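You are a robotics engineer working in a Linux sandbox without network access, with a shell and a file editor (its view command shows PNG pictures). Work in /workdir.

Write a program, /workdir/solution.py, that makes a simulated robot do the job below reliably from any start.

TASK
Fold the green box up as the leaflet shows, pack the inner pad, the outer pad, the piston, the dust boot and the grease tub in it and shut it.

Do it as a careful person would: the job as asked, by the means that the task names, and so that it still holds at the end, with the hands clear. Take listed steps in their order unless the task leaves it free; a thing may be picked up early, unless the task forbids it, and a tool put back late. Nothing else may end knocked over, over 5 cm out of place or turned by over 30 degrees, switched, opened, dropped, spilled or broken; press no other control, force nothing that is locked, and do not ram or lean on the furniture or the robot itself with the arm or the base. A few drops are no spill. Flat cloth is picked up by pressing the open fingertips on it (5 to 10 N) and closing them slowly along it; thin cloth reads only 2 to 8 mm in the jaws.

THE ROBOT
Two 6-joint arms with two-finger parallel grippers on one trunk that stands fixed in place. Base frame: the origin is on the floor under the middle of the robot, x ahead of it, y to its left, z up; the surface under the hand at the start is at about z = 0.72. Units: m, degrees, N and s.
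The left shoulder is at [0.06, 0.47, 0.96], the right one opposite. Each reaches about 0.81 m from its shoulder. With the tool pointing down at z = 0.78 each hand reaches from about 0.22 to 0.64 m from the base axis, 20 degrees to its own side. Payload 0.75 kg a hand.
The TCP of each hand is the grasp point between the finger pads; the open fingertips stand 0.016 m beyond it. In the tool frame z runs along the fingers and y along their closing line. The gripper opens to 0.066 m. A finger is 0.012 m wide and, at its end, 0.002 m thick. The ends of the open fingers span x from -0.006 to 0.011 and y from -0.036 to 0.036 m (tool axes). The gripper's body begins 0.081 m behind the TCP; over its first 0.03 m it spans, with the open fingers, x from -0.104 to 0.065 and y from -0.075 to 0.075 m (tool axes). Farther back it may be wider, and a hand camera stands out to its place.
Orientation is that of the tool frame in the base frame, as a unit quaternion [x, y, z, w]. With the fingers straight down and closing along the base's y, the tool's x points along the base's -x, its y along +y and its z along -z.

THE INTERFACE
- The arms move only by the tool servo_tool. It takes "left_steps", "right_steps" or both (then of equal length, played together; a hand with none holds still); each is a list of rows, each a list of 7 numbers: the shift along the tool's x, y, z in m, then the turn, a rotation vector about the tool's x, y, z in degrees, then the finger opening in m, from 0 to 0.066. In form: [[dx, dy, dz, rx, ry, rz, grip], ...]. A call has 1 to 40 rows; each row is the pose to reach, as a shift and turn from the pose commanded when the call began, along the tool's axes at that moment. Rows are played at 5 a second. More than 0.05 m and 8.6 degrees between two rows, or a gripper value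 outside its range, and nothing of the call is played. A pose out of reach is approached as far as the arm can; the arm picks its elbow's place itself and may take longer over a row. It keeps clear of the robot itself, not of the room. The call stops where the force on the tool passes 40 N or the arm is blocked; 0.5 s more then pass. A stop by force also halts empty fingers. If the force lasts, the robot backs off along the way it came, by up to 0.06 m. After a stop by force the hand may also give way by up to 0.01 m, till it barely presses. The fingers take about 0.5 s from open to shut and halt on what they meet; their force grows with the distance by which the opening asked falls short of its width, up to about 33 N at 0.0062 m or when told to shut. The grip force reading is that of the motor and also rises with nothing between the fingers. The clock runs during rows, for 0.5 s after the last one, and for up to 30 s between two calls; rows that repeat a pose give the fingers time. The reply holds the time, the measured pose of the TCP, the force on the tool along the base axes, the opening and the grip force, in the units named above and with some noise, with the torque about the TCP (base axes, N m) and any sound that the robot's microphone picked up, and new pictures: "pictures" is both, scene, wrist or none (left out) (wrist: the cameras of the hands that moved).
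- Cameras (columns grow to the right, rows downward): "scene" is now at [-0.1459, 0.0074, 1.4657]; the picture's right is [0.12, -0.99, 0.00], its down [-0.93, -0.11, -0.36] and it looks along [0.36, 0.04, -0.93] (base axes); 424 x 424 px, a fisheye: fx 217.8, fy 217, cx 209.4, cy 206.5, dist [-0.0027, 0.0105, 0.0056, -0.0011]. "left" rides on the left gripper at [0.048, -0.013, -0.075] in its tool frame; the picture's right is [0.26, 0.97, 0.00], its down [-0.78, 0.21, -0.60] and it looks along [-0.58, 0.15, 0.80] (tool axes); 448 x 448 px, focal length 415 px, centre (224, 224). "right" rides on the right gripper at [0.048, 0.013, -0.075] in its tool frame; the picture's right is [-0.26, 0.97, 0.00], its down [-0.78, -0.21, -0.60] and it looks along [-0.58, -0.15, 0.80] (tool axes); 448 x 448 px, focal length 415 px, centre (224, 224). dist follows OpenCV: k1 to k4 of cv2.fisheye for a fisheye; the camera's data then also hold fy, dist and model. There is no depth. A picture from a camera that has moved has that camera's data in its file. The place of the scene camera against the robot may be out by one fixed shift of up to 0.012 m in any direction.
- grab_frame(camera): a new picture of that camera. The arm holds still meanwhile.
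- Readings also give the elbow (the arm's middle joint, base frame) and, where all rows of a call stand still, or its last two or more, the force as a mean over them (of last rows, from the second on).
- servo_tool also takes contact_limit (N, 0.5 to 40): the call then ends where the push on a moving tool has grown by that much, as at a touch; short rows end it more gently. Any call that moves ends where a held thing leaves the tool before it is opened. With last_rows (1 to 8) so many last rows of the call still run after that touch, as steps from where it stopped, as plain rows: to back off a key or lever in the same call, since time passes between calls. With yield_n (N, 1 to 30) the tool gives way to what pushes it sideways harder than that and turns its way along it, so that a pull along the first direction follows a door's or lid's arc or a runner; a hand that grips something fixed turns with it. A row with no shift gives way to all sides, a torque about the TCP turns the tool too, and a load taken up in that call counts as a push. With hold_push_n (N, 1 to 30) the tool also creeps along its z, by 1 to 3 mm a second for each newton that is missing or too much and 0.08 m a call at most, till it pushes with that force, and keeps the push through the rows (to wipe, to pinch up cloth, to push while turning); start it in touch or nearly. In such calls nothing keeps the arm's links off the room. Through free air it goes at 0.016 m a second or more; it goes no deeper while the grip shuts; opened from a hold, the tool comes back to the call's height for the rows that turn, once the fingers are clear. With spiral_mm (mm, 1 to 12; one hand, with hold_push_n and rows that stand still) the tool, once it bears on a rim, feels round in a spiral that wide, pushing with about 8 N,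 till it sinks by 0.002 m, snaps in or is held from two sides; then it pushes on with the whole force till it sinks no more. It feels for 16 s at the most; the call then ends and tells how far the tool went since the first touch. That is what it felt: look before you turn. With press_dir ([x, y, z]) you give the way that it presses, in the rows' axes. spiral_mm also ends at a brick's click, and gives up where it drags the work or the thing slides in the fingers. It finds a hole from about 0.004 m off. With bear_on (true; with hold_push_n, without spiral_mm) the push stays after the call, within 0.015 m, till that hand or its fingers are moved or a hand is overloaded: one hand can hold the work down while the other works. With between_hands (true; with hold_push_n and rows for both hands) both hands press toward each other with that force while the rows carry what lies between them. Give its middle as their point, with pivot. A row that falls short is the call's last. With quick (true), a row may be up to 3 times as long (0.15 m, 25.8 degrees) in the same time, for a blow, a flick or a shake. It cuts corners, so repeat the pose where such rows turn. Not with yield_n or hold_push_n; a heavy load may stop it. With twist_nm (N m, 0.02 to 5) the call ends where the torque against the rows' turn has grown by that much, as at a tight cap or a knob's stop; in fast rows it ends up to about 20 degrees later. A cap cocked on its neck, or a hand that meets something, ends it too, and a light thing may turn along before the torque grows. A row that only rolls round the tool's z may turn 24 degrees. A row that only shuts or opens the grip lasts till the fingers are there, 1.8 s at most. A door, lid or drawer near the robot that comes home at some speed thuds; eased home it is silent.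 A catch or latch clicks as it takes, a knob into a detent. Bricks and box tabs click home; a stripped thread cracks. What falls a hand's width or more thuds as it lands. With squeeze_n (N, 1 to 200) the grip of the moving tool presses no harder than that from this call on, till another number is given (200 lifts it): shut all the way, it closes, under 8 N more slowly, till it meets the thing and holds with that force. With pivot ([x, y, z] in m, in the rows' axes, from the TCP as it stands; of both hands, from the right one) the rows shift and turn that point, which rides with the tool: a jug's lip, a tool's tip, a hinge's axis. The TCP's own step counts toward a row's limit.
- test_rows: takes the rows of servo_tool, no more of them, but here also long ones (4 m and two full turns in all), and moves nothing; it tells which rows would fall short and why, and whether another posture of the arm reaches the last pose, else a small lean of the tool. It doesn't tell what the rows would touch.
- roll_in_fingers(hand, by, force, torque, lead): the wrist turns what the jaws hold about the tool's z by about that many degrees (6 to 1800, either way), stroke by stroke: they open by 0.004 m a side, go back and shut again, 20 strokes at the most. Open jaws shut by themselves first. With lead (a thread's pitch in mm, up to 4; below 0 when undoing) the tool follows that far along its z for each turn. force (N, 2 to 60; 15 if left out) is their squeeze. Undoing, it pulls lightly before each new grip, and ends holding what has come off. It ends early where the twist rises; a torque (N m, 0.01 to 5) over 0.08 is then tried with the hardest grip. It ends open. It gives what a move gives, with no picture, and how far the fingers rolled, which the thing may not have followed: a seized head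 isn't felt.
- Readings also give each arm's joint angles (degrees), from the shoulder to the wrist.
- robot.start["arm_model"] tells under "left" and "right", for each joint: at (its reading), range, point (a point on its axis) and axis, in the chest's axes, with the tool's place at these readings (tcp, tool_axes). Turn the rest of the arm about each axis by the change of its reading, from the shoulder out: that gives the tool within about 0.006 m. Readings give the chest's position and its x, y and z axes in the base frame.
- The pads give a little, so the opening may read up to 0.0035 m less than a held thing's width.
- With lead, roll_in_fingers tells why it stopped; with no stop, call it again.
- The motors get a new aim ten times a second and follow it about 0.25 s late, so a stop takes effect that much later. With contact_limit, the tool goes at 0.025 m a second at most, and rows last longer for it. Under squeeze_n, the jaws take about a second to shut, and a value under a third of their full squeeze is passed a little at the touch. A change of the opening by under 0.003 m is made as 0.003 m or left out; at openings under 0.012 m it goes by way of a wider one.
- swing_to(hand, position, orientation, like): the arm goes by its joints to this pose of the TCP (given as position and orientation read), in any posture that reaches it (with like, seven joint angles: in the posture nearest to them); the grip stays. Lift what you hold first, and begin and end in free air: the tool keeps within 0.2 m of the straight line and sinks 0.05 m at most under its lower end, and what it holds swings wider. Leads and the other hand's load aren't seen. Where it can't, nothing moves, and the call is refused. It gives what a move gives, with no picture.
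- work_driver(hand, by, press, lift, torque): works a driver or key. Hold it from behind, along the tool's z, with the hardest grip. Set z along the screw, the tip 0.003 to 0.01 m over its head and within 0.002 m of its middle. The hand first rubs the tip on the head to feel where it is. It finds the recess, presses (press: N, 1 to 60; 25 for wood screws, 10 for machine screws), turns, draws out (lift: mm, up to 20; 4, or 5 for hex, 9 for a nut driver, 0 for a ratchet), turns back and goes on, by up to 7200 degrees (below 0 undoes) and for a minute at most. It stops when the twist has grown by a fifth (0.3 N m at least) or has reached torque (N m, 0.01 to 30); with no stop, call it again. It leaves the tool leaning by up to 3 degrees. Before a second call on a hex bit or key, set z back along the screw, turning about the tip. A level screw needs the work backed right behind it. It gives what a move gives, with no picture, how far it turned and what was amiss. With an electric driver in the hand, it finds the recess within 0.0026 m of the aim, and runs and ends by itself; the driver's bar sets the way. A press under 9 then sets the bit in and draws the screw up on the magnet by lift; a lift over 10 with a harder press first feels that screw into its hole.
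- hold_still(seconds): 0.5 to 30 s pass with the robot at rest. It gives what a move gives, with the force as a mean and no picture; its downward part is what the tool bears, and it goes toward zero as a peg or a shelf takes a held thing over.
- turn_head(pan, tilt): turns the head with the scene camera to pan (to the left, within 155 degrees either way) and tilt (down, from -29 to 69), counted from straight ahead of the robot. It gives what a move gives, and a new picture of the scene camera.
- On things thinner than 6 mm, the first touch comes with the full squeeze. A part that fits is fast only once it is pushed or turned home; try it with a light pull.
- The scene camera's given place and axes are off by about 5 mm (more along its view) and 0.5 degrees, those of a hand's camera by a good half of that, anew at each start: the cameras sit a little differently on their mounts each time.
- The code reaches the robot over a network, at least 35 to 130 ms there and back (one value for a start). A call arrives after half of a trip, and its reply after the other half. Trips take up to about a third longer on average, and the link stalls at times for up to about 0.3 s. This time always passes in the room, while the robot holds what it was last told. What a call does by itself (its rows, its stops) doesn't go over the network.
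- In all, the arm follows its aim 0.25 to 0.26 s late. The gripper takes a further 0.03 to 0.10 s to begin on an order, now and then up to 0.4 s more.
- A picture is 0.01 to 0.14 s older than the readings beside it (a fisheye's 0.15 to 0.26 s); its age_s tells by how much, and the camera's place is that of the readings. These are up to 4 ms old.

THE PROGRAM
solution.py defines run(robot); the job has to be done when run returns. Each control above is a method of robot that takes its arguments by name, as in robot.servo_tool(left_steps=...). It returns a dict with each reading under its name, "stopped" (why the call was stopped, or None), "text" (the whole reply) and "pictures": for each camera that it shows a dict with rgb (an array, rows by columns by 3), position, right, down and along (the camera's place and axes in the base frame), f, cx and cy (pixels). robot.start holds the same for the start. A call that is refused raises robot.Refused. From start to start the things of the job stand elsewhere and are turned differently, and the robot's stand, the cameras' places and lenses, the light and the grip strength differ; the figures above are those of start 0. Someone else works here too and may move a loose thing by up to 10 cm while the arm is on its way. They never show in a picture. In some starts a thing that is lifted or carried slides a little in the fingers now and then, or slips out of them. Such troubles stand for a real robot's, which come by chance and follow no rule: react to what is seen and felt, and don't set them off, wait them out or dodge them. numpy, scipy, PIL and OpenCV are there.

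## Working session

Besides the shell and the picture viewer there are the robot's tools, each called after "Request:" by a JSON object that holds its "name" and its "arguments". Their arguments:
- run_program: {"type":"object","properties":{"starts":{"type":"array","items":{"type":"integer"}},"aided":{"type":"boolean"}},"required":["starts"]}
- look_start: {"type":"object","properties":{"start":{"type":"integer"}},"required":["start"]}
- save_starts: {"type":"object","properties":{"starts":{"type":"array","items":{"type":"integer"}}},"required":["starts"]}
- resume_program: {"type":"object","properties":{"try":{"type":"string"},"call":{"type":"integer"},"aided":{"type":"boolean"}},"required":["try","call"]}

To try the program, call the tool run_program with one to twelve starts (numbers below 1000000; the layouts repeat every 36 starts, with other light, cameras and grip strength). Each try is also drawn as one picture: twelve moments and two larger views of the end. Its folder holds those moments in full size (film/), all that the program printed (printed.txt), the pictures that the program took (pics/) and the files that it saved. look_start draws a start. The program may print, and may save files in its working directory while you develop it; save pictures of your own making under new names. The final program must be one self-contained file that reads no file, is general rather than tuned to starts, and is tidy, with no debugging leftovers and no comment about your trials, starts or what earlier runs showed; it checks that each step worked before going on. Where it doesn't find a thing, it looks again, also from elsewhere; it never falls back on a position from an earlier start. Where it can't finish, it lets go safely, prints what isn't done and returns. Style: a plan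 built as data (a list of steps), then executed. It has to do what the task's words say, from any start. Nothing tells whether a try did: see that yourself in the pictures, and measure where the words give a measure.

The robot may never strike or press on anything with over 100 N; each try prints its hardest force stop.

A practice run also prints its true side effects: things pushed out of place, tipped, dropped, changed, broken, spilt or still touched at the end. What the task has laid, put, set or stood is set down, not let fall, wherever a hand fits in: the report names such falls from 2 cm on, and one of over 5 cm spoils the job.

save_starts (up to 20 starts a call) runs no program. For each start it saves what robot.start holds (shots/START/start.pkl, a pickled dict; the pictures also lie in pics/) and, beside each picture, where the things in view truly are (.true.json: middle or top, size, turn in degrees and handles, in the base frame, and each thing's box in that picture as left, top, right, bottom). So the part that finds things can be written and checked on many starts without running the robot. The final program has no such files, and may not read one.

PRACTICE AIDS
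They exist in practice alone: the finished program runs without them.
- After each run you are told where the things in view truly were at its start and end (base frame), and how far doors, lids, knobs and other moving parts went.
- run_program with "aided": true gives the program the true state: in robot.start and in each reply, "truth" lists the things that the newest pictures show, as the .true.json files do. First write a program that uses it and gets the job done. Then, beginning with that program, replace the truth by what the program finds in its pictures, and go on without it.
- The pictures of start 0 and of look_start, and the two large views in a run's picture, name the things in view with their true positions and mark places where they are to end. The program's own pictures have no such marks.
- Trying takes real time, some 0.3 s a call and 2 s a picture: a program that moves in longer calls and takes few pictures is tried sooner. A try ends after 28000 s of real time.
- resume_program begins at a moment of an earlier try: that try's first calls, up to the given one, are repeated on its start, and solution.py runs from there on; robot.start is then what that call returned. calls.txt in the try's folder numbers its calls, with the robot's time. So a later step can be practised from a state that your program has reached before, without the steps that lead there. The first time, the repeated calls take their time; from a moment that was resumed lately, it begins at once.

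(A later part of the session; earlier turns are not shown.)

```bash
cd /workdir; cat exp/devkit.py exp/steps.py exp/d3.py; cat src/n_ears.py src/o_front.py
```

```text
import pickle, base64, zlib
class Counted:
    def __init__(s, robot, n=0): s.r, s.n, s.start, s.Refused = robot, n, robot.start, robot.Refused
    def __getattr__(s, k):
        f = getattr(s.r, k)
        def g(*a, **kw):
            s.n += 1
            return f(*a, **kw)
        return g
def ckpt(rig, state, name):
    pickle.dump(dict(n=rig.robot.n, arms={h: vars(a) for h, a in rig.arm.items()}, scene_error=rig.scene_error, state=state), open(f'ck_{name}.pkl', 'wb'))
    print('CKPT', name, 'call', rig.robot.n)
def restore(robot):
    d = pickle.loads(zlib.decompress(base64.b64decode(RESUME)))
    rig = Rig(Counted(robot, d['n']))
    for h, a in rig.arm.items(): vars(a).update(d['arms'][h])
    rig.scene_error = d['scene_error']; rig.state = d['state']
    return rig, d['state']
SHORT = {'left side': 'sideL', 'right side': 'sideR', 'front wall': 'front', 'wall top': 'top', 'inner wall': 'inner', 'back wall': 'back', 'lid': 'lid', 'lid flap': 'flap',
         'left front ear': 'fearL', 'right front ear': 'fearR', 'left back ear': 'bearL', 'right back ear': 'bearR', 'left lid wing': 'wingL', 'right lid wing': 'wingR'}
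def truth_of(truth):
    A, B = {}, None
    for t in truth or []:
        if 'now' in t and t['name'][10:] in SHORT: A[SHORT[t['name'][10:]]] = t['now']
        if t['name'] == 'green box': B = t
    return A, B
SHOWN = {}
def say(rig, tag, hand=None, box=None):
    A, B = truth_of(rig.reply.get('truth'))
    s = f'{rig.robot.n} {tag:10s}'
    if hand:
        a = rig.arm[hand]; tip = apply(inv(box) @ a.pose, TIP) * 1000; aim = apply(inv(box) @ a.aim, TIP) * 1000
        s += ' tip %.0f %.0f %.1f miss %.1f %.1f %.1f' % (*tip, *(tip - aim)) + ' F %.0f %.0f %.0f' % tuple(box[:3, :3].T @ a.force) + ' w %.1f g %.0f' % (a.width * 1000, rig.reply[hand + '_grasp_force'])
    s += " | " + " ".join(f"{k} {v:.0f}" for k, v in sorted(A.items()) if abs(v - SHOWN.get(k, 0)) > .9); SHOWN.update({k: v for k, v in A.items() if abs(v - SHOWN.get(k, 0)) > .9})
    if B: s += ' | %.0f %.0f %.0f y%.0f t%.0f' % (*np.array(B['centre']) * 1000, B['yaw'], B['tilt'])
    for k in rig.reply:
        if 'sound' in k or 'hear' in k: s += f' {k}={rig.reply[k]}'
    print(s)
def save(rig): pickle.dump(rig.log, open('log.pkl', 'wb'))
def aim_camera(rig, h, eye, target, roll):
    best = None
    for a in range(0, 360, 6):
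        z = unit(np.asarray(target) - eye); y = turn(z, a) @ unit(np.cross(z, (.3, .5, .81)))
        T = frame(np.array([np.cross(y, z), y, z]).T, eye) @ inv(CAMERA[h]); q = rig.arm[h].joints(T)
        if slack(q) < 3 or q[4] < 12: continue
        c = abs(q[5] - roll) + .5 * abs(q[3])
        if best is None or c < best[0]: best = (c, q)
def go(rig, h, q, grip=None):
    if q.shape == (4, 4): q = rig.arm[h].joints(q)
    return rig.send({h: rig.track(h, rig.sweep(h, q), grip)})
def startup(robot):
    rig = Rig(Counted(robot))
    for h in HANDS: rig.swing(h, PARK[h])
    rig.take(rig.robot.turn_head(pan=10, tilt=58)); scene = View(rig.reply['pictures']['scene'])
    B, m = find_blank(scene, TABLE); B = Fit([scene], B, box_spread=(.02, 5), camera_spread=(1e-4, .01)).pose
    views = []
    for h, spec in (('left', (((-.06, .16, .27), (0, .1), -70), ((0, .1, .3), (0, 0), 0), ((-.05, .12, .28), (0, .05), 80))),
                    ('right', (((-.02, -.2, .26), (0, -.03), -60), ((-.14, -.2, .22), (0, -.03), 0), ((-.1, -.16, .27), (0, 0), 70)))):
        for eye, tgt, roll in spec:
            q = aim_camera(rig, h, apply(B, eye), apply(B, (*tgt, 0)), roll)
            if q is None: print('no view', h, eye); continue
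            go(rig, h, q); rig.send({h: rig.track(h, [q])}); views.append(rig.look(h))
        go(rig, h, PARK[h])
    box, n = calibrate(rig, views, scene, B)
    return rig, box
def refit(rig, B, h='left', angles={}, loose={}):
    v = rig.look(h); f = Fit([v], B, angles, loose, box_spread=(.006, 3.), camera_spread=(.0005, .1), reaches=(20, 12, 8, 5, 3, 3))
    return f.pose
def lab(robot, B=None):
    rig, st = restore(robot); room = Room(rig)
    if isinstance(st, dict): room.box, room.angles = st['box'], dict(st['angles'])
    else: room.box = st
    room.things['leaflet'] = block(np.eye(4), (.64, -.15, .72), (.85, .3, .985))
    return rig, room
def sync(rig, room, tag='', hand=None):
    A, B = truth_of(rig.reply.get('truth')); room.angles.update(A)
    rig.state = dict(box=room.box, angles=dict(room.angles)); rig.log[[i for i, e in enumerate(rig.log) if 'reply' in e][-1]]['state'] = pickle.dumps(rig.state)
    say(rig, tag, hand, room.box)
def relook(rig, room, h):
    v = rig.look(h); f = Fit([v], room.box, room.angles, {k: 1.5 for k, a in room.angles.items() if a > 3}, box_spread=(.006, 3.), camera_spread=(.0005, .1), reaches=(20, 12, 8, 5, 3, 3))
    D = inv(room.box) @ f.pose; print('   relook', (D[:2, 3] * 1000).round(1), round(yaw_of(D), 1), f.count, round(f.share, 2))
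    room.box = frame(turn(EZ, yaw_of(f.pose)), (*f.pose[:2, 3], TABLE))
def truth_pose(truth, angles):
    A, B = truth_of(truth); F = panel_frames({**angles, **A}); a, b = [], []
    for t in truth or []:
        n = 'floor' if t['name'] == 'green box' else SHORT.get(t['name'][10:]) if 'now' in t else None
        if n and n[:4] != 'wing':
            o = PANELS[n][3]; a.append(apply(F[n], (*(o.min(0) + o.max(0)) / 2, CARD / 2))[:2]); b.append(t['centre'][:2])
    if len(a) < 3: return None
    a, b = np.array(a), np.array(b); u, v = a - a.mean(0), b - b.mean(0)
    R = turn(EZ, np.degrees(np.arctan2((u[:, 0] * v[:, 1] - u[:, 1] * v[:, 0]).sum(), (u * v).sum())))
    return frame(R, (*(b.mean(0) - R[:2, :2] @ a.mean(0)), TABLE))
GAUGE = frame(turn(EZ, -4.24), (.41655, .02093, 0)) @ inv(frame(turn(EZ, -3.88), (.4187, .0202, 0)))
def cheat(rig, room, cam='scene'):
    if cam: rig.look(cam); truth = rig.log[-1]['truth']
    else: truth = rig.reply.get('truth')
    room.angles.update(truth_of(truth)[0]); T = truth_pose(truth, room.angles)
    if T is not None: room.box = GAUGE @ T
def fold(rig, room, h, name, alongs, goal, linger, least):
    for k in range(3):
        if room.angles.get(name, 0) < 8:
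            lift_edge(room, h, name, alongs); a = room.angles[name]; cheat(rig, room, h); sync(rig, room, 'lifted'); room.angles[name] = a
        take_over(room, h, name, alongs, goal, linger); cheat(rig, room, h); sync(rig, room, 'SET')
        if room.angles.get(name, 0) >= least: return
    raise Trouble('no crease')
def move(rig, room, hand, pos):
    for h in HANDS: room.park(h)
    t = SIDE[hand]; drag(room, hand, vec(*pos, 0), ((0, 0), (0, .02 * t), (0, .04 * t))); cheat(rig, room, hand); sync(rig, room, 'dragged'); room.park(hand)
def free(room, holder): room.park(OTHER[holder]); let_go(room, holder); room.park(holder)
def ear(rig, room, holder, name):
    s, t = (-1 if name[-1] == 'L' else 1), SIDE[holder]
    hold(room, holder, 'floor', [(s * .1045, t * y) for y in (.055, .04, .028, .015)], t * EY, backing=True)
    room.angles['side' + name[-1]] = 84
    fold_ear(room, OTHER[holder], name); cheat(rig, room, OTHER[holder]); sync(rig, room, 'SET'); free(room, holder); cheat(rig, room); sync(rig, room, 'free')
def run(robot):
    rig, room = lab(robot)
    try:
        move(rig, room, 'right', (.37, .10))
        hold(room, 'right', 'floor', [(-.04, -.055)], -EY)
        fold(rig, room, 'left', 'sideR', (-.05, -.03), 152, 8, 86); free(room, 'right')
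        move(rig, room, 'right', (.415, .08))
        hold(room, 'right', 'floor', [(.02, -.05)], -EY)
        fold(rig, room, 'left', 'sideL', (.05, .03), 152, 8, 86); free(room, 'right')
        move(rig, room, 'right', (.42, .06))
        ear(rig, room, 'right', 'bearL')
        ear(rig, room, 'left', 'fearL')
        move(rig, room, 'right', (.37, .05))
        ear(rig, room, 'right', 'bearR')
        ear(rig, room, 'left', 'fearR')
        move(rig, room, 'left', (.39, .01)); hold(room, 'left', 'floor', [(0, .055), (0, .04)], EY, lean=34)
        lift_front(room, 'right'); cheat(rig, room, 'right'); sync(rig, room, 'SET')
        raise_front(room, 'right'); cheat(rig, room, 'right'); sync(rig, room, 'SET')
        roll_over(room, 'right'); cheat(rig, room, 'right'); sync(rig, room, 'SET')
    except Trouble as e: print('TROUBLE', e)
    finally:
        save(rig)
# ---------------------------------------------------------------- folding an ear in
# An ear's axes: origin at the foot of its hinge, x along the side wall, y into the box, z up the hinge.
# One finger sweeps round the hinge behind the ear, and then pinches it to the wall against the other.

EAR_TOP = .0457


def ear_axes(room, name):
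    side = PANELS[name][0]
    across, along = np.sign(PANELS[side][1][0]), -np.sign(PANELS[name][1][1])
    T = room.box @ panel_frames(room.angles)[side]
    return apply(T, (PANELS[side][1][0], PANELS[name][1][1], CARD / 2)), T[:3, :3] @ np.array([along * EY, EZ, across * EX]).T


def ear_stroke(foot, axes, z, side, start, goal, radius=.035, depth=.016):
    """The stroke that takes an ear from start to goal and back until it stands free."""
    wall, inward, up = axes.T
    R = tool_pose(np.zeros(3), z, side * inward * (1, 1, 0))[:3, :3]
    pusher, other = (finger_end(depth) * (1, s, 1) @ R.T for s in (side, -side))
    closing = side * R[:, 1]

    def at(angle, gap=0., height=0., tighter=0.):
        c, s = np.cos(np.radians(angle)), np.sin(np.radians(angle))
        along, behind = -c * wall + s * inward, -s * wall - c * inward
        tip = foot + up * (EAR_TOP - depth) + along * (radius - (pusher @ along).mean()) + behind * (CARD / 2 + gap - (pusher @ behind).min())
        width = (np.dot(tip - foot, inward) + (other @ inward).max() + CARD / 2) / np.dot(closing, inward)
        width = np.clip(width + np.interp(angle, (75, 105), (.008, -.001)) - tighter, 0, WIDE)
        return frame(R, tip + EZ * height - R @ (TIP + EY * side * width / 2)), width

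    first = min(start, 0) if start < 40 else start
    ways = [at(first, .008, .05), at(first, .008, -.004)] + [at(a, 0, np.interp(a, (40, 110), (-.004, 0))) for a in np.arange(first, goal, 11.)] + [at(goal)]
    stroke = [Way(pose, width, step=.01 if k else .025) for k, (pose, width) in enumerate(ways)]
    stroke[-1].grip, stroke[-1].wait = 0., 3
    return stroke + [Way(*at(a, gap, height), step=.015) for a, gap, height in ((160, 0, 0), (140, 0, 0), (120, 0, 0), (100, .002, 0), (90, .004, .005), (90, .004, .05))]


def fold_ear(room, hand, name, goal=172):
    rig = room.rig
    foot, axes = ear_axes(room, name)
    outward, wall = unit(-axes[:, 1] * (1, 1, 0)), axes[:, 0]
    options = []
    for tilt in (8, 0, -8):
        for lean in LEANS:
            z = -unit(EZ + outward * np.tan(np.radians(tilt)) + wall * np.tan(np.radians(lean)))
            options += [(abs(lean) / 20 + (8 - tilt) / 16, ear_stroke(foot, axes, z, side, room.angles.get(name, 0.), goal)) for side in (1, -1)]
    stroke = room.best(hand, options, (name, PANELS[name][0]), name)
    room.travel(hand, stroke[0].pose, stroke[0].grip)
    rig.follow(hand, stroke[:11], squeeze_n=12); sync(rig, room, name, hand)  # DEV
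    rig.follow(hand, stroke[11:-6]); sync(rig, room, name, hand)  # DEV
    rig.follow(hand, stroke[-6:])
    room.angles[name] = set_of(goal)
# ---------------------------------------------------------------- raising the front wall and rolling the inner wall over
# The tool leans out over the front, so that its fingers are a ramp under the inner wall's edge.

INNER_HINGE, INNER_EDGE = -.1315, -.1763
FRONT_WALL = ('front', 'top', 'inner', 'floor', 'fearL', 'fearR')


def front_frames(front, top, inner):
    return panel_frames({'front': front, 'top': top, 'inner': inner})


def front_jaws(room, tip, tilt, lean, side, finger, width):
    """The tool's pose with its inner (1) or outer (-1) fingertip at a point of the box."""
    R = turn(EX, tilt)
    lowest = .0047 * abs(np.sin(np.radians(lean)))
    return room.box @ tool_pose(tip + R @ EZ * lowest, R @ turn(EY, lean) @ -EZ, side * R @ EY, side * finger, width)


def under_edge(along, shape, overlap, slope):
    """Where a fingertip is that carries the inner wall's edge on a face rising at this slope, or pushes the wall once that is steeper."""
    T = front_frames(*shape)['inner']
    steep = np.radians(max(slope, sum(shape)))
    return apply(T, (along, INNER_EDGE, 0)) + overlap * vec(0, np.cos(steep), -np.sin(steep))


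def scoop_stroke(room, along, lean, side, tilt=36, goal=72):
    """The outer fingertip gets under the edge and swings the front wall up. Then the hand grips the inner wall,
    presses the front wall flat again and tilts inward, which bends the inner wall's own crease."""
    def at(tip, push=(0, 0), step=.025):
        return Way(front_jaws(room, tip, tilt, lean, side, -1, .03), .03, room.box[:3, :3] @ (0, *push), step)

    def gripping(front, top, inner, width, push=(0, 0), lag=0., **more):
        wall = front_frames(front, top, inner)['inner']
        tip = apply(wall, (along, INNER_EDGE + .02, 0 if width else CARD / 2))
        return Way(front_jaws(room, tip, 90 - front - top - inner - lag, lean, side, -1, width), width, room.box[:3, :3] @ (0, *push), **more)

    slope, (start, top, inner) = 84 - tilt, (room.angles.get(name, 0.) for name in ('front', 'top', 'inner'))
    foot = under_edge(along, (start, top, inner), .013, slope)
    foot[2] = max(foot[2], .004)
    stroke = [at(foot + (0, -.025, .07)), at(foot + (0, -.025, .01)), at(foot - EY * .025, step=.005), at(foot, step=.006)]
    stroke += [at(under_edge(along, (front, min(26, top + .5 * (front - start)), inner + min(6, .3 * (front - start))), .013, slope), (2, 1), .012) for front in np.linspace(start + 5, goal, 8)]
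    stroke += [gripping(front, 20, 5, .03, lag=lag, step=.015) for front, lag in ((60, -25), (48, -12), (42, 0))]
    stroke += [gripping(42, 20, 5, width, step=.01) for width in (.02, .01, 0)]
    stroke[-1].wait = 2
    stroke += [gripping(*shape, 0, push, lag, step=.008) for *shape, push, lag in (
        (28, 24, 14, (0, -4), 0), (14, 26, 28, (1, -8), 3), (0, 28, 45, (3, -13), 5), (0, 28, 66, (4, -17), 5), (0, 26, 84, (4, -17), 4))]
    stroke[-1].wait = 2
    stroke += [gripping(8, 22, 64, 0, (0, -4), step=.012), gripping(20, 15, 43, 0, step=.012)]
    free = stroke[-1].pose
    return stroke + [Way(free, .04, wait=1), Way(free @ frame(p=-EZ * .05), .04)]


def roll_stroke(room, along, lean, side):
    """The inner fingertip stands the front wall up by its knee, so that the inner wall stays clear of the ears, and then
    wipes the inner wall over and down while the outer finger backs the front wall. Then both squeeze it home."""
    def at(front, top, inner, reach, push, shift=(0, 0, 0), step=.008):
        angle = front + top + inner
        tilt = np.interp(angle, (180, 215, 245), (35, 10, -6))
        R, wall = turn(EX, tilt), front_frames(front, 0, 0)['front']
        tip = under_edge(along, (front, top, inner), INNER_HINGE - INNER_EDGE - reach, 113 - tilt) + shift
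        tip = tip - R[:, 1] * np.interp(angle, (150, 200), (.002, 0))
        touch = np.dot(tip - wall[:3, 3], wall[:3, 2]) / np.dot(R[:, 1], wall[:3, 2]) if front > 85 else 0
        width = np.clip(touch + np.interp(angle, (160, 185), (.008, 0)), .018, WIDE - .002) if angle < 200 else touch
        return Way(front_jaws(room, tip, tilt, lean, side, 1, width), width, room.box[:3, :3] @ (0, *push), step)

    front, top, inner = (room.angles[name] for name in ('front', 'top', 'inner'))
    stroke = [at(front, top, inner, .01, (0, 0), shift, .025) for shift in ((0, -.05, .05), (0, -.02, .003))]
    stroke += [at(max(front, angle), top + more, inner + more, .007, (more * .7, 0)) for angle, more in ((0, 0), (45, 2), (66, 4), (80, 5), (90, 6))]
    stroke += [at(90, max(top + 6, shape[0]), max(inner + 6, shape[1]), reach, push) for *shape, reach, push in (
        (21, 64, .013, (4, -2)), (24, 72, .02, (3, -5)), (29, 83, .025, (2, -9)), (34, 95, .028, (1, -12)), (48, 95, .031, (2, -13)),
        (62, 95, .034, (3, -13)), (76, 95, .036, (4, -13)), (90, 90, .038, (5, -13)))]
    pose = stroke[-1].pose
    stroke.append(Way(pose, 0., room.box[:3, :3] @ (0, 5, -13), width=.01, wait=3))
    stroke.append(Way(pose, 0., room.box[:3, :3] @ (0, 5, -24), width=.01, wait=3))
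    return stroke + [Way(pose, .03, wait=2), Way(raised(pose, .09), .03)]


def front_options(stroke_of, room):
    return [(abs(lean) / 20 + abs(along) * 10, stroke_of(room, along, lean, side)) for along in (0, -.02, .02) for lean in LEANS[:7] for side in (1, -1)]


def lift_front(room, hand):
    """Takes the inner wall's edge off the table; the bend goes into the crease behind it."""
    crease = room.box @ frame(p=(0, -.0034, 0)) @ crease_axes('top', 0)
    options = [(abs(lean) / 8, rub_stroke(crease, .0482, crease_size('inner')[1], lean, side)) for lean in LEANS[:5] for side in (1, -1)]
    play(room, hand, room.best(hand, options, FRONT_WALL, 'inner wall'))
    room.angles.update(top=16, inner=3)


def raise_front(room, hand):
    stroke = room.best(hand, front_options(scoop_stroke, room), FRONT_WALL, 'front wall')
    room.travel(hand, stroke[0].pose, stroke[0].grip)
    room.rig.follow(hand, stroke[:2])
    room.rig.settle(hand)
    for a, b in ((2, 12), (12, 18), (18, 23), (23, 99)): room.rig.follow(hand, stroke[a:b]); sync(room.rig, room, 'scoop', hand)  # DEV
    room.angles.update(front=20, top=15, inner=36)


def roll_over(room, hand):
    stroke = room.best(hand, front_options(roll_stroke, room), FRONT_WALL, 'inner wall')
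    room.travel(hand, stroke[0].pose, stroke[0].grip)
    for a, b in ((1, 7), (7, 9), (9, 11), (11, 13), (13, 14), (14, 15), (15, 16), (16, 17), (17, 99)): room.rig.follow(hand, stroke[a:b], squeeze_n=200); sync(room.rig, room, 'roll', hand)  # DEV
    room.angles.update(front=90, top=90, inner=90, sideL=90, sideR=90, fearL=90, fearR=90)
```

```bash
cd /workdir; cat src/a_head.py src/c_model.py src/f_rig.py src/g_room.py
```

```text
import re

import numpy as np
import cv2
from scipy.spatial.transform import Rotation

HANDS = ('left', 'right')
OTHER = {'left': 'right', 'right': 'left'}
EX, EY, EZ = np.eye(3)


# ---------------------------------------------------------------- rigid motions

def vec(*v):
    return np.array(v, float)


def unit(v):
    return np.asarray(v, float) / np.linalg.norm(v)


def turn(axis, degrees):
    """The rotation matrix about a unit axis."""
    return cv2.Rodrigues(np.asarray(axis, float) * np.radians(degrees))[0]


def rotvec(R):
    """The rotation vector of a matrix, in radians."""
    return Rotation.from_matrix(R).as_rotvec()


def frame(R=np.eye(3), p=(0, 0, 0)):
    T = np.eye(4)
    T[:3, :3], T[:3, 3] = R, p
    return T


def inv(T):
    return frame(T[:3, :3].T, -T[:3, :3].T @ T[:3, 3])


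def apply(T, points):
    return np.asarray(points, float) @ T[:3, :3].T + T[:3, 3]


def hinge(axis, point, degrees):
    """The motion that turns about a line."""
    R = turn(axis, degrees)
    return frame(R, point - R @ point)


def blend(A, B, s):
    """The pose a share s of the way from A to B."""
    w = rotvec(A[:3, :3].T @ B[:3, :3])
    return frame(A[:3, :3] @ cv2.Rodrigues(w * s)[0], A[:3, 3] + s * (B[:3, 3] - A[:3, 3]))


def wrap(degrees):
    return (degrees + 180) % 360 - 180


# ---------------------------------------------------------------- the box's geometry
# Box axes: origin under the middle of the floor, X along the front wall, Y toward the lid, Z up.

CARD = .003


def _both(half):
    return half + [(-x, y) for x, y in half[::-1]]


def _panels():
    """name: (parent, hinge point, hinge axis, outline), all in the flat blank, from millimetres."""
    table = {
        'floor': (None, (0, 0), EX, _both([(101.5, -76.5), (101.5, 76.5)])),
        'front': ('floor', (0, -76.5), -EX, _both([(101.5, -124.7), (101.5, -76.5)])),
        'top': ('front', (0, -124.7), -EX, _both([(98.5, -131.5), (98.5, -124.7)])),
        'inner': ('top', (0, -131.5), -EX, _both([(38.5, -176.3), (40, -179.3), (71.5, -179.3), (73.5, -176.3), (94.7, -176.3), (98.7, -131.5)])),
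        'back': ('floor', (0, 76.5), EX, _both([(101.5, 76.5), (101.5, 124.7)])),
        'lid': ('back', (0, 124.7), EX, _both([(97.5, 124.7), (97.5, 267.8)])),
        'flap': ('lid', (0, 267.8), EX, _both([(91.8, 267.8), (81, 307.2)])),
    }
    for s, tag in ((-1, 'L'), (1, 'R')):
        def put(name, parent, point, axis, outline):
            table[name + tag] = (parent, (s * point[0], point[1]), axis, [(s * x, y) for x, y in outline][::s])
        put('side', 'floor', (101.5, 0), -s * EY, [(101.5, -73.3), (149.2, -73.3), (149.2, 73.3), (101.5, 73.3)])
        put('fear', 'side' + tag, (126, -73.3), -EX, [(104.3, -132.4), (137, -132.4), (147.2, -113), (147.2, -73.3), (104.3, -73.3)])
        put('bear', 'side' + tag, (126, 73.3), EX, [(104.3, 73.3), (147.2, 73.3), (147.2, 108), (137, 128.3), (104.3, 128.3)])
        put('wing', 'lid', (97.2, 196), -s * EY, [(97.2, 130.5), (103, 131.8), (110, 135.1), (117, 142), (125, 152.9), (137, 173.3), (137, 246), (97.2, 260.1)])
    return {name: (parent, vec(*point, 1.5) / 1000, axis, np.array(outline, float) / 1000)
            for name, (parent, point, axis, outline) in table.items()}


PANELS = _panels()
FOLDS = [name for name in PANELS if name != 'floor']
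SLOTS = [np.array([(s * x, y) for x, y in ((37.6, -71.8), (74, -71.8), (74, -67.4), (37.6, -67.4))][::s]) / 1000 for s in (-1, 1)]


def panel_frames(angles):
    """Where each panel's flat coordinates go in box axes, at these fold angles (degrees)."""
    F = {'floor': np.eye(4)}
    for name in FOLDS:
        parent, point, axis, _ = PANELS[name]
        a = angles.get(name, 0.)
        F[name] = F[parent] @ hinge(axis, point, a) if a else F[parent]
    return F


# ---------------------------------------------------------------- the robot

TABLE = .72
STIFFNESS = vec(200, 280, 380, 40, 100, 20)
FRICTION = vec(.15, 1.1, .45, .3, .35, .25)
SAG = vec(0, 2.7, .7, 0, 0, 0)


class Trouble(Exception):
    """A step did not work."""


class Arm:
    """What is known of one arm: its readings, its last command, and how both differ from the truth."""

    def __init__(self, hand):
        self.hand = hand
        self.errors = np.zeros(15)
        self.mount = CAMERA[hand]
        self.lead = np.array([-FRICTION, FRICTION])
        self.way = np.zeros(6)
        self.astray = False
        self.q = self.goal = self.command = self.read = self.grip = self.width = None

    def true_pose(self, q, errors=None):
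        e = self.errors if errors is None else errors
        return frame(p=e[6:9]) @ links(self.hand, q + np.degrees(e[:6]))[0] @ nudge(e[9:])

    def joints(self, T, like=None):
        """The joint readings at which the tool truly has the pose T."""
        e = self.errors
        q = joints_for(self.hand, frame(p=-e[6:9]) @ T @ inv(nudge(e[9:])), like)
        return None if q is None else q - np.degrees(e[:6])

    @property
    def pose(self):
        return self.true_pose(self.q)

    @property
    def aim(self):
        return self.true_pose(self.goal)

    def push(self, q, force):
        """How far the joints must be told to go on for the fingertips to push with this force."""
        J = jacobian(self.hand, q)
        lever = links(self.hand, q)[0][:3, :3] @ TIP
        return np.degrees(J.T @ np.r_[force, np.cross(lever, force)] / STIFFNESS)

    def sag(self, q):
        T, points, axes = links(self.hand, q)
        return SAG * (np.cross(apply(T, (0, 0, -.1)) - points, EZ) * axes).sum(1)

    def ahead(self, q):
        """The lead that the joints need against their sag, and against their friction the way that they go now."""
        return self.sag(q) + self.lead.mean(0) + self.way * (self.lead[1] - self.lead[0]) / 2

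    def resting(self):
        """The command that a stop leaves behind: it holds the arm where it is."""
        return links(self.hand, self.q + self.sag(self.q))[0]


def between(A, B, grip):
    """As few rows as will take the tool from one commanded pose to another."""
    D = inv(A) @ B
    n = int(max(np.linalg.norm(D[:3, 3]) / .049, np.degrees(np.linalg.norm(rotvec(D[:3, :3]))) / 8.5)) + 1
    return [(blend(A, B, k / n), grip) for k in range(1, n + 1)]


class Rig:
    """Moves the tools along true paths, and takes pictures."""

    def __init__(self, robot):
        self.robot = robot
        self.arm = {h: Arm(h) for h in HANDS}
        self.scene_error, self.carrying = np.eye(4), False
        self.log = []
        self.take(robot.start)
        for arm in self.arm.values():
            arm.command, arm.goal, arm.grip = arm.read, arm.q, arm.width

    def take(self, reply):
        self.reply = reply
        for h, arm in self.arm.items():
            q = np.delete(reply[h + '_joint angles'], 2)
            arm.read = frame(Rotation.from_quat(reply[h + '_orientation']).as_matrix(), reply[h + '_position'])
            J = jacobian(h, q)[:3]
            miss = arm.read[:3, 3] - links(h, q)[0][:3, 3]
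            arm.q = q + np.degrees(J.T @ np.linalg.solve(J @ J.T + .05 * np.eye(3), miss))
            arm.width, arm.force = reply[h + '_gripper_width'], np.array(reply[h + '_contact_force'])
        self.log.append(dict(reply={k: v for k, v in reply.items() if k != 'pictures'}, n=self.robot.n, state=pickle.dumps(getattr(self, 'state', None)), scene_error=self.scene_error, arms={h: pickle.loads(pickle.dumps(vars(a))) for h, a in self.arm.items()}))  # DEV

    def swing(self, hand, T, like=None):
        arm = self.arm[hand]
        q = joints_for(hand, T, like)
        self.take(self.robot.swing_to(hand=hand, position=T[:3, 3].tolist(), orientation=Rotation.from_matrix(T[:3, :3]).as_quat().tolist(),
                                      like=np.insert(q, 2, 0).tolist()))
        arm.way, arm.command, arm.goal, arm.astray = np.zeros(6), T, q, False

    def send(self, tracks, **options):
        """Plays commanded poses with openings, a list for each hand. Card that gives way between the fingers does not end it."""
        length = max(map(len, tracks.values()))
        tracks = {h: track + track[-1:] * (length - len(track)) for h, track in tracks.items()}
        done, slips = 0, 0
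        while done < length:
            count = min(40, length - done)
            for h, track in tracks.items():
                for k in range(1, count):
                    if np.linalg.norm(rotvec(self.arm[h].command[:3, :3].T @ track[done + k][0][:3, :3])) > np.radians(100):
                        count = min(count, k)
            steps = {}
            for h, track in tracks.items():
                moves = [(inv(self.arm[h].command) @ T, grip) for T, grip in track[done:done + count]]
                steps[h + '_steps'] = [[*D[:3, 3].tolist(), *np.degrees(rotvec(D[:3, :3])).tolist(), float(grip)] for D, grip in moves]
                self.arm[h].command, self.arm[h].grip = track[done + count - 1]
            self.take(self.robot.servo_tool(**steps, **options))
            stopped = self.reply['stopped']
            if stopped or any('out of reach' in key for key in self.reply): print('stopped:', stopped, [v for k, v in self.reply.items() if 'out of reach' in k])  # DEV
            if stopped and 'left the tool' in stopped and not self.carrying and slips < 4:
                row = done + max(0, int(re.search(r'\d+', stopped)[0]) - 2)
                rest = {h: tracks[h][row:] if h in tracks else [(arm.command, arm.grip)] for h, arm in self.arm.items()}
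                for h, arm in self.arm.items():
                    arm.command = arm.resting()
                    rest[h] = between(arm.command, *rest[h][0]) + rest[h][1:]
                length = max(map(len, rest.values()))
                tracks, done, slips = {h: track + track[-1:] * (length - len(track)) for h, track in rest.items()}, 0, slips + 1
            elif stopped or any('out of reach' in key for key in self.reply):
                for h in HANDS if stopped else tracks:
                    arm = self.arm[h]
                    arm.command, arm.goal, arm.way, arm.astray = arm.resting(), arm.q, np.zeros(6), True
                return False
            else:
                done += count
        return True

    def track(self, hand, joints, grip=None, force=None, after=()):
        """The commands that take the joints through these readings, after some that are still to be sent."""
        arm = self.arm[hand]
        grips = np.broadcast_to(arm.grip if grip is None else grip, len(joints))
        forces = np.broadcast_to(np.zeros(3) if force is None else force, (len(joints), 3))
        rows, last, held = [], after[-1][0] if after else arm.command, arm.goal.copy()
        for q, grip, force in zip(joints, grips, forces):
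            moved = np.abs(q - held) > .12
            arm.way, held = np.where(moved, np.sign(q - held), arm.way), np.where(moved, q, held)
            T = links(hand, q + arm.ahead(q) + arm.push(q, force))[0]
            rows += between(last, T, grip)
            last = T
        arm.goal = joints[-1]
        return rows

    def line(self, hand, poses, step=.025):
        """Joint readings along straight lines through these true poses."""
        arm = self.arm[hand]
        A, joints = arm.aim, [arm.goal]
        for B in poses:
            n = int(max(np.linalg.norm(B[:3, 3] - A[:3, 3]) / step, np.degrees(np.linalg.norm(rotvec(A[:3, :3].T @ B[:3, :3]))) / min(6.5, step * 500))) + 1
            for k in range(1, n + 1):
                joints.append(arm.joints(blend(A, B, k / n), joints[-1]))
                if slack(joints[-1]) < -1:
                    raise Trouble(f'the {hand} hand cannot reach {B[:3, 3].round(3)}')
            A = B
        return joints[1:]

    def sweep(self, hand, q):
        """Joint readings along a straight line in the joints."""
        start = self.arm[hand].goal
        poses = [links(hand, start + (q - start) * s)[0] for s in np.linspace(0, 1, 13)]
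        cost = max(max(np.linalg.norm(B[:3, 3] - A[:3, 3]) / .04, np.degrees(np.linalg.norm(rotvec(A[:3, :3].T @ B[:3, :3]))) / 7.5)
                   for A, B in zip(poses, poses[1:]))
        n = int(12 * cost) + 1
        return [start + (q - start) * k / n for k in range(1, n + 1)]

    def move(self, hand, poses, step=.025, grip=None, force=None, **options):
        poses = poses if isinstance(poses, list) else [poses]
        return self.send({hand: self.track(hand, self.line(hand, poses, step), grip, force)}, **options)

    def follow(self, hand, stroke, **options):
        """Goes through the points of a stroke; the opening changes in steps that the fingers can make."""
        arm, rows = self.arm[hand], []
        before = given = arm.grip
        for way in stroke:
            joints, grips = self.line(hand, [way.pose], way.step), []
            for grip in np.linspace(before, way.grip, len(joints) + 1)[1:]:
                if abs(grip - given) >= .003 or grip == way.grip in (0, WIDE):
                    given = grip
                grips.append(given)
            rows += self.track(hand, joints, grips, way.force, rows)
            rows += rows[-1:] * way.wait
            before = way.grip
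        return self.send({hand: rows}, **options)

    def wait(self, seconds):
        self.take(self.robot.hold_still(seconds=seconds))

    def press_home(self, hand, force, seconds, most=20.):
        """Stays at the goal for a while, pushing along a force as hard as it takes for the fingertips to be there."""
        arm, way = self.arm[hand], unit(force)
        for _ in range(int(seconds / 1.5)):
            miss = np.dot(apply(arm.aim, TIP) - apply(arm.pose, TIP), way)
            force = way * np.clip(np.dot(force, way) + 700 * miss, 0, most)
            if not self.send({hand: self.track(hand, [arm.goal], force=force) * 5}):
                return False
        return True

    def settle(self, hand, within=.0012, tries=3):
        """In free air: brings the joints to their goal, and learns their friction on the way."""
        arm = self.arm[hand]
        for _ in range(tries):
            miss = arm.goal - arm.q
            if np.linalg.norm(apply(arm.aim, TIP) - apply(arm.pose, TIP)) < within:
                break
            for j in np.flatnonzero(np.abs(miss) > .1):
                if arm.way[j]:
                    arm.lead[int(arm.way[j] > 0), j] += .5 * miss[j]
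                arm.way[j] = np.sign(miss[j])
            self.send({hand: self.track(hand, [arm.goal])})

    def look(self, camera):
        """A new picture, with the camera where it truly is."""
        reply = self.robot.grab_frame(camera=camera)
        view = View(reply['pictures'][camera])
        if camera == 'scene':
            view.pose = view.pose @ self.scene_error
        else:
            arm = self.arm[camera]
            view.hand, view.q = camera, arm.q
            view.pose = arm.pose @ arm.mount
            view.hidden = finger_mask(view, arm.mount, arm.width)
        self.log.append(dict(snap=camera, pic=reply['pictures'][camera], truth=reply.get('truth'), pose=view.pose, hidden=np.packbits(view.hidden > 0), q=getattr(view, 'q', None)))  # DEV
        return view


def tool_pose(tip, z, y, finger=0, width=0.):
    """The tool's pose with a fingertip (the one at +y or -y; 0 for the middle) at tip, its z as given and its y as near to y as may be."""
    z = unit(z)
    y = unit(np.asarray(y, float) - z * np.dot(y, z))
    R = np.array([np.cross(y, z), y, z]).T
    return frame(R, tip - R @ (TIP + EY * finger * width / 2))


PARK = {h: tool_pose((.33, .47 * SIDE[h], 1.03), -EZ, EY) for h in HANDS}


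def calibrate(rig, views, scene, pose):
    """Finds the errors of both arms' readings, and of the scene camera's place, from pictures of the flat blank. Gives the blank's pose."""
    for h, arm in rig.arm.items():
        arm.mount = find_mount(h, [v for v in views if v.hand == h])
    spread = np.r_[np.tile(np.r_[np.radians([.8, 1, 1, 2.5, 2, 2.5]), [.004] * 3, [.004] * 3, [.006] * 3], 2), .02, .02, .05]

    def unpack(x):
        return {'left': x[:15], 'right': x[15:30]}, frame(turn(EZ, yaw_of(pose) + np.degrees(x[32])), pose[:3, 3] + (x[30], x[31], 0))

    x, seen = np.zeros(33), []
    for rough in (True, False):
        errors, box = unpack(x)
        seen = []
        for view in views:
            arm = rig.arm[view.hand]
            view.pose, view.hidden = arm.true_pose(view.q, errors[view.hand]) @ arm.mount, finger_mask(view, arm.mount, WIDE)
            guess = find_blank(view, TABLE, box, .07)[0] if rough else box
            fit = Fit([view], guess, box_spread=(1e-5, .01), camera_spread=(.02, 4.), reaches=(24, 16, 12, 8, 5, 3, 3) if rough else (8, 5, 3, 3))
            if fit.count > 60 and fit.share > .6:
                spread_of_view = np.linalg.inv(fit.information[6:, 6:] + np.eye(6)) + np.diag([.0005 ** 2] * 3 + [.0015 ** 2] * 3)
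                seen.append((view, inv(fit.cameras[0]) @ fit.pose, np.linalg.cholesky(np.linalg.inv(spread_of_view)).T))

        def misses(x):
            errors, box = unpack(x)
            out = [x / spread]
            for view, box_in_camera, weight in seen:
                arm = rig.arm[view.hand]
                D = box_in_camera @ inv(box) @ arm.true_pose(view.q, errors[view.hand]) @ arm.mount
                out.append(weight @ np.r_[D[:3, 3], cv2.Rodrigues(D[:3, :3])[0][:, 0]])
            return np.concatenate(out)

        for scale in (100, 10, 3, 3):
            r = misses(x)
            J = np.array([(misses(x + 1e-6 * e) - r) / 1e-6 for e in np.eye(33)]).T
            w = np.r_[np.ones(33), np.repeat(1 / (1 + (r[33:].reshape(-1, 6) ** 2).mean(1) / scale ** 2), 6)]
            x = x - np.linalg.solve(J.T @ (J * w[:, None]), J.T @ (w * r))
    errors, box = unpack(x)
    for h, arm in rig.arm.items():
        arm.errors = errors[h]
    print('calibration', [v.hand[0] for v, _, _ in seen], np.sqrt((r[33:].reshape(-1, 6) ** 2).mean(1)).round(1))  # DEV
    scene.pose = scene.pose @ inv(rig.scene_error)
    given = scene.pose
    scene.pose = box @ inv(pose) @ given
    fit = Fit([scene], box, box_spread=(1e-5, .01), camera_spread=(.01, .7))
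    rig.scene_error = inv(given) @ fit.cameras[0]
    scene.pose = fit.cameras[0]
    return box, {h: sum(v.hand == h for v, _, _ in seen) for h in HANDS}


# ---------------------------------------------------------------- keeping clear

def _hand_balls():
    """Balls that cover a hand, in its tool axes: x, y, z, radius, and the finger that each rides on."""
    balls = [(x, y, -85, 15, 0) for x in (-10, 10) for y in range(-63, 64, 21)]
    balls += [(x, y, -79, 16, 0) for x in (33, 52) for y in (-18, 0, 18)]
    balls += [(x, 0, -114, 26, 0) for x in (-82, -56, -30)]
    balls += [(0, 0, z, 42, 0) for z in (-128, -163, -200)]
    for s in (-1, 1):
        for up in (2, 8, 15, 23, 33, 45, 60):
            radius = 1.5 + .18 * up
            balls += [(x, s * (1 + .26 * up), 16 - up, radius, s) for x in (-2.5 - .36 * up + radius, 3, 8.2 + .3 * up - radius)]
    balls = np.array(balls, float)
    return balls[:, :3] / 1000, balls[:, 3] / 1000, balls[:, 4]


BALL_POINT, BALL_RADIUS, BALL_FINGER = _hand_balls()
ARM_SHARES = np.linspace(.12, 1, 8)[:, None]
RADII = np.r_[BALL_RADIUS, np.full(len(ARM_SHARES), .036)]
ON_FINGER = np.r_[BALL_FINGER != 0, np.zeros(len(ARM_SHARES), bool)]


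def arm_balls(arm, q, width):
    """The middles of the balls that cover a hand and its forearm."""
    _, points, _ = links(arm.hand, q)
    hand = apply(arm.true_pose(q), BALL_POINT + np.outer(BALL_FINGER, EY) * width / 2)
    return np.vstack([hand, points[3] + (points[2] - points[3]) * ARM_SHARES])


def block(pose, low, high):
    """A solid between two corners, in the axes of a pose."""
    low, high = np.asarray(low, float), np.asarray(high, float)
    return inv(pose @ frame(p=(low + high) / 2)), (high - low) / 2


def distances(points, solids):
    """How far each point lies outside of the nearest solid."""
    if not solids:
        return np.full(len(points), 1.)
    T, half = (np.array(column) for column in zip(*solids))
    d = np.abs(points @ T[:, :3, :3].transpose(0, 2, 1) + T[:, None, :3, 3]) - half[:, None]
    return (np.linalg.norm(np.maximum(d, 0), axis=2) + np.minimum(d.max(2), 0)).min(0)


DECK = block(np.eye(4), (-.5, -.8, TABLE + .02), (.183, .8, .836))
BENCH = block(np.eye(4), (0, -1, 0), (1.2, 1, TABLE))


class Way:
    """A point of a stroke: the tool's pose, the opening asked, the push, the length of a row on the way there,
    the opening expected, and how many rows it stays."""

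    def __init__(self, pose, grip, force=(0, 0, 0), step=.025, width=None, wait=0):
        self.pose, self.grip, self.force, self.step, self.wait = pose, grip, np.asarray(force, float), step, wait
        self.width = grip if width is None else width


def raised(pose, height):
    return frame(p=EZ * height) @ pose


class Room:
    """What stands on the bench, and the motions that keep clear of it."""

    def __init__(self, rig):
        self.rig = rig
        self.box, self.angles = None, {}
        self.things = {}
        self.load = {h: np.zeros((0, 4)) for h in HANDS}

    def panels(self, but=(), above=0.):
        frames = panel_frames(self.angles)
        return [block(self.box @ frames[name], (*outline.min(0), 0), (*outline.max(0), CARD))
                for name, (_, _, _, outline) in PANELS.items()
                if name not in but and self.box is not None and (outline @ frames[name][2, :2]).max() + frames[name][2, 3] > above - CARD]

    def gauge(self, hand, touch=None):
        """A function that tells how clear a posture is. The fingers may meet the bench and what touch names."""
        arm, other = (self.rig.arm[h] for h in (hand, OTHER[hand]))
        others = arm_balls(other, other.q, other.width)
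        fixed = [DECK] + [solid for name, solid in self.things.items() if name not in (touch or ())]
        for_body = [BENCH] + self.panels()
        for_fingers = for_body if touch is None else self.panels(touch, .008)
        load = self.load[hand]

        def clearance(q, width):
            balls = arm_balls(arm, q, width)
            gaps = np.minimum(distances(balls, fixed), (np.linalg.norm(balls[:, None] - others, axis=2) - RADII).min(1) - .004) - RADII
            body = distances(balls[~ON_FINGER], for_body) - RADII[~ON_FINGER]
            fingers = distances(balls[ON_FINGER], for_fingers) - RADII[ON_FINGER]
            least = min(gaps.min(), body.min(), fingers.min())
            if len(load):
                least = min(least, (distances(apply(arm.true_pose(q), load[:, :3]), fixed + for_fingers) - load[:, 3]).min())
            return least
        return clearance

    def choose(self, hand, options, touch=(), room=.012):
        """The best of some strokes, each given with a cost of its own, as (cost, stroke); the stroke is None if none will do.
        A stroke is a list of points, or a tuple of such lists."""
        arm, clearance = self.rig.arm[hand], self.gauge(hand, touch)
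        best = (np.inf, None)
        for cost, stroke in sorted(options, key=lambda option: option[0]):
            if cost >= best[0]:
                break
            joints, free, ways = [None], np.inf, sum(stroke, []) if isinstance(stroke, tuple) else stroke
            for way in ways:
                joints.append(arm.joints(way.pose, joints[-1]))
                free = min(free, slack(joints[-1]))
                if free < 3.5 or joints[-1][4] * joints[1][4] < 0:
                    break
            else:
                cost += 3 * max(0, 1 - free / 14) + abs(joints[1][5] - arm.goal[5]) / 1500
                gap = min(clearance(q, way.width) for q, way in zip(joints[1:], ways)) if cost < best[0] else 0
                cost += 5 * max(0, 1 - gap / room)
                if gap > .001 and cost < best[0]:
                    best = (cost, stroke)
                    self.note = f'cost {cost:.2f} slack {free:.0f} gap {gap * 1000:.0f} q {joints[1].round()}'  # DEV
        return best

    def best(self, hand, options, touch, what):
        stroke = self.choose(hand, options, touch)[1]
        if stroke is None:
            raise Trouble(f'the {hand} hand cannot get at the {what}')
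        print(what, hand, (stroke[0][0] if isinstance(stroke, tuple) else stroke[0]).pose[:3, 2].round(2), self.note)  # DEV
        return stroke

    def travel(self, hand, goal, grip=None):
        """Takes a hand through free air to a pose."""
        arm, clearance = self.rig.arm[hand], self.gauge(hand)
        if arm.astray:
            self.rig.swing(hand, raised(arm.read, .01), arm.q)
        grip = arm.grip if grip is None else grip
        width = max(grip, arm.width)
        start, end, park = arm.goal, arm.joints(goal), arm.joints(PARK[hand])
        ends = [clearance(q, width) for q in (start, end)]

        def lifted(q, height):
            pose = arm.true_pose(q)
            return arm.joints(frame(p=(0, SIDE[hand] * height[1], height[0])) @ pose, q)

        def worst(route):
            legs = [a + (b - a) * s for a, b in zip(route, route[1:]) for s in np.linspace(0, 1, 3 + int(np.abs(b - a).max() / 5))]
            return min(clearance(q, width) for q in legs)

        heights = ((.04, 0), (.06, .05), (.1, .02), (.1, .1), (.16, .08), (.14, .18))
        routes = [[start, end]] + [[start, lifted(start, h), lifted(end, h), end] for h in heights]
        routes += [[start, lifted(start, h), np.r_[park[:5], (start[5] + end[5]) / 2], lifted(end, h), end] for h in heights]
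        best = (-np.inf, None)
        for route in routes:
            if all(q is not None for q in route) and min(map(slack, route[1:])) > 1:
                best = max(best, (worst(route), route), key=lambda pair: pair[0])
                if best[0] > min(.02, min(ends) - .001):
                    break
        if best[0] < min(.003, min(ends) - .002):
            raise Trouble(f'the {hand} hand finds no free way')
        rows = []
        for q in best[1][1:]:
            rows += self.rig.track(hand, self.rig.sweep(hand, q), grip, after=rows)
        if not self.rig.send({hand: rows}):
            raise Trouble(f'the {hand} hand was stopped on its way')

    def park(self, hand):
        self.travel(hand, PARK[hand])
```

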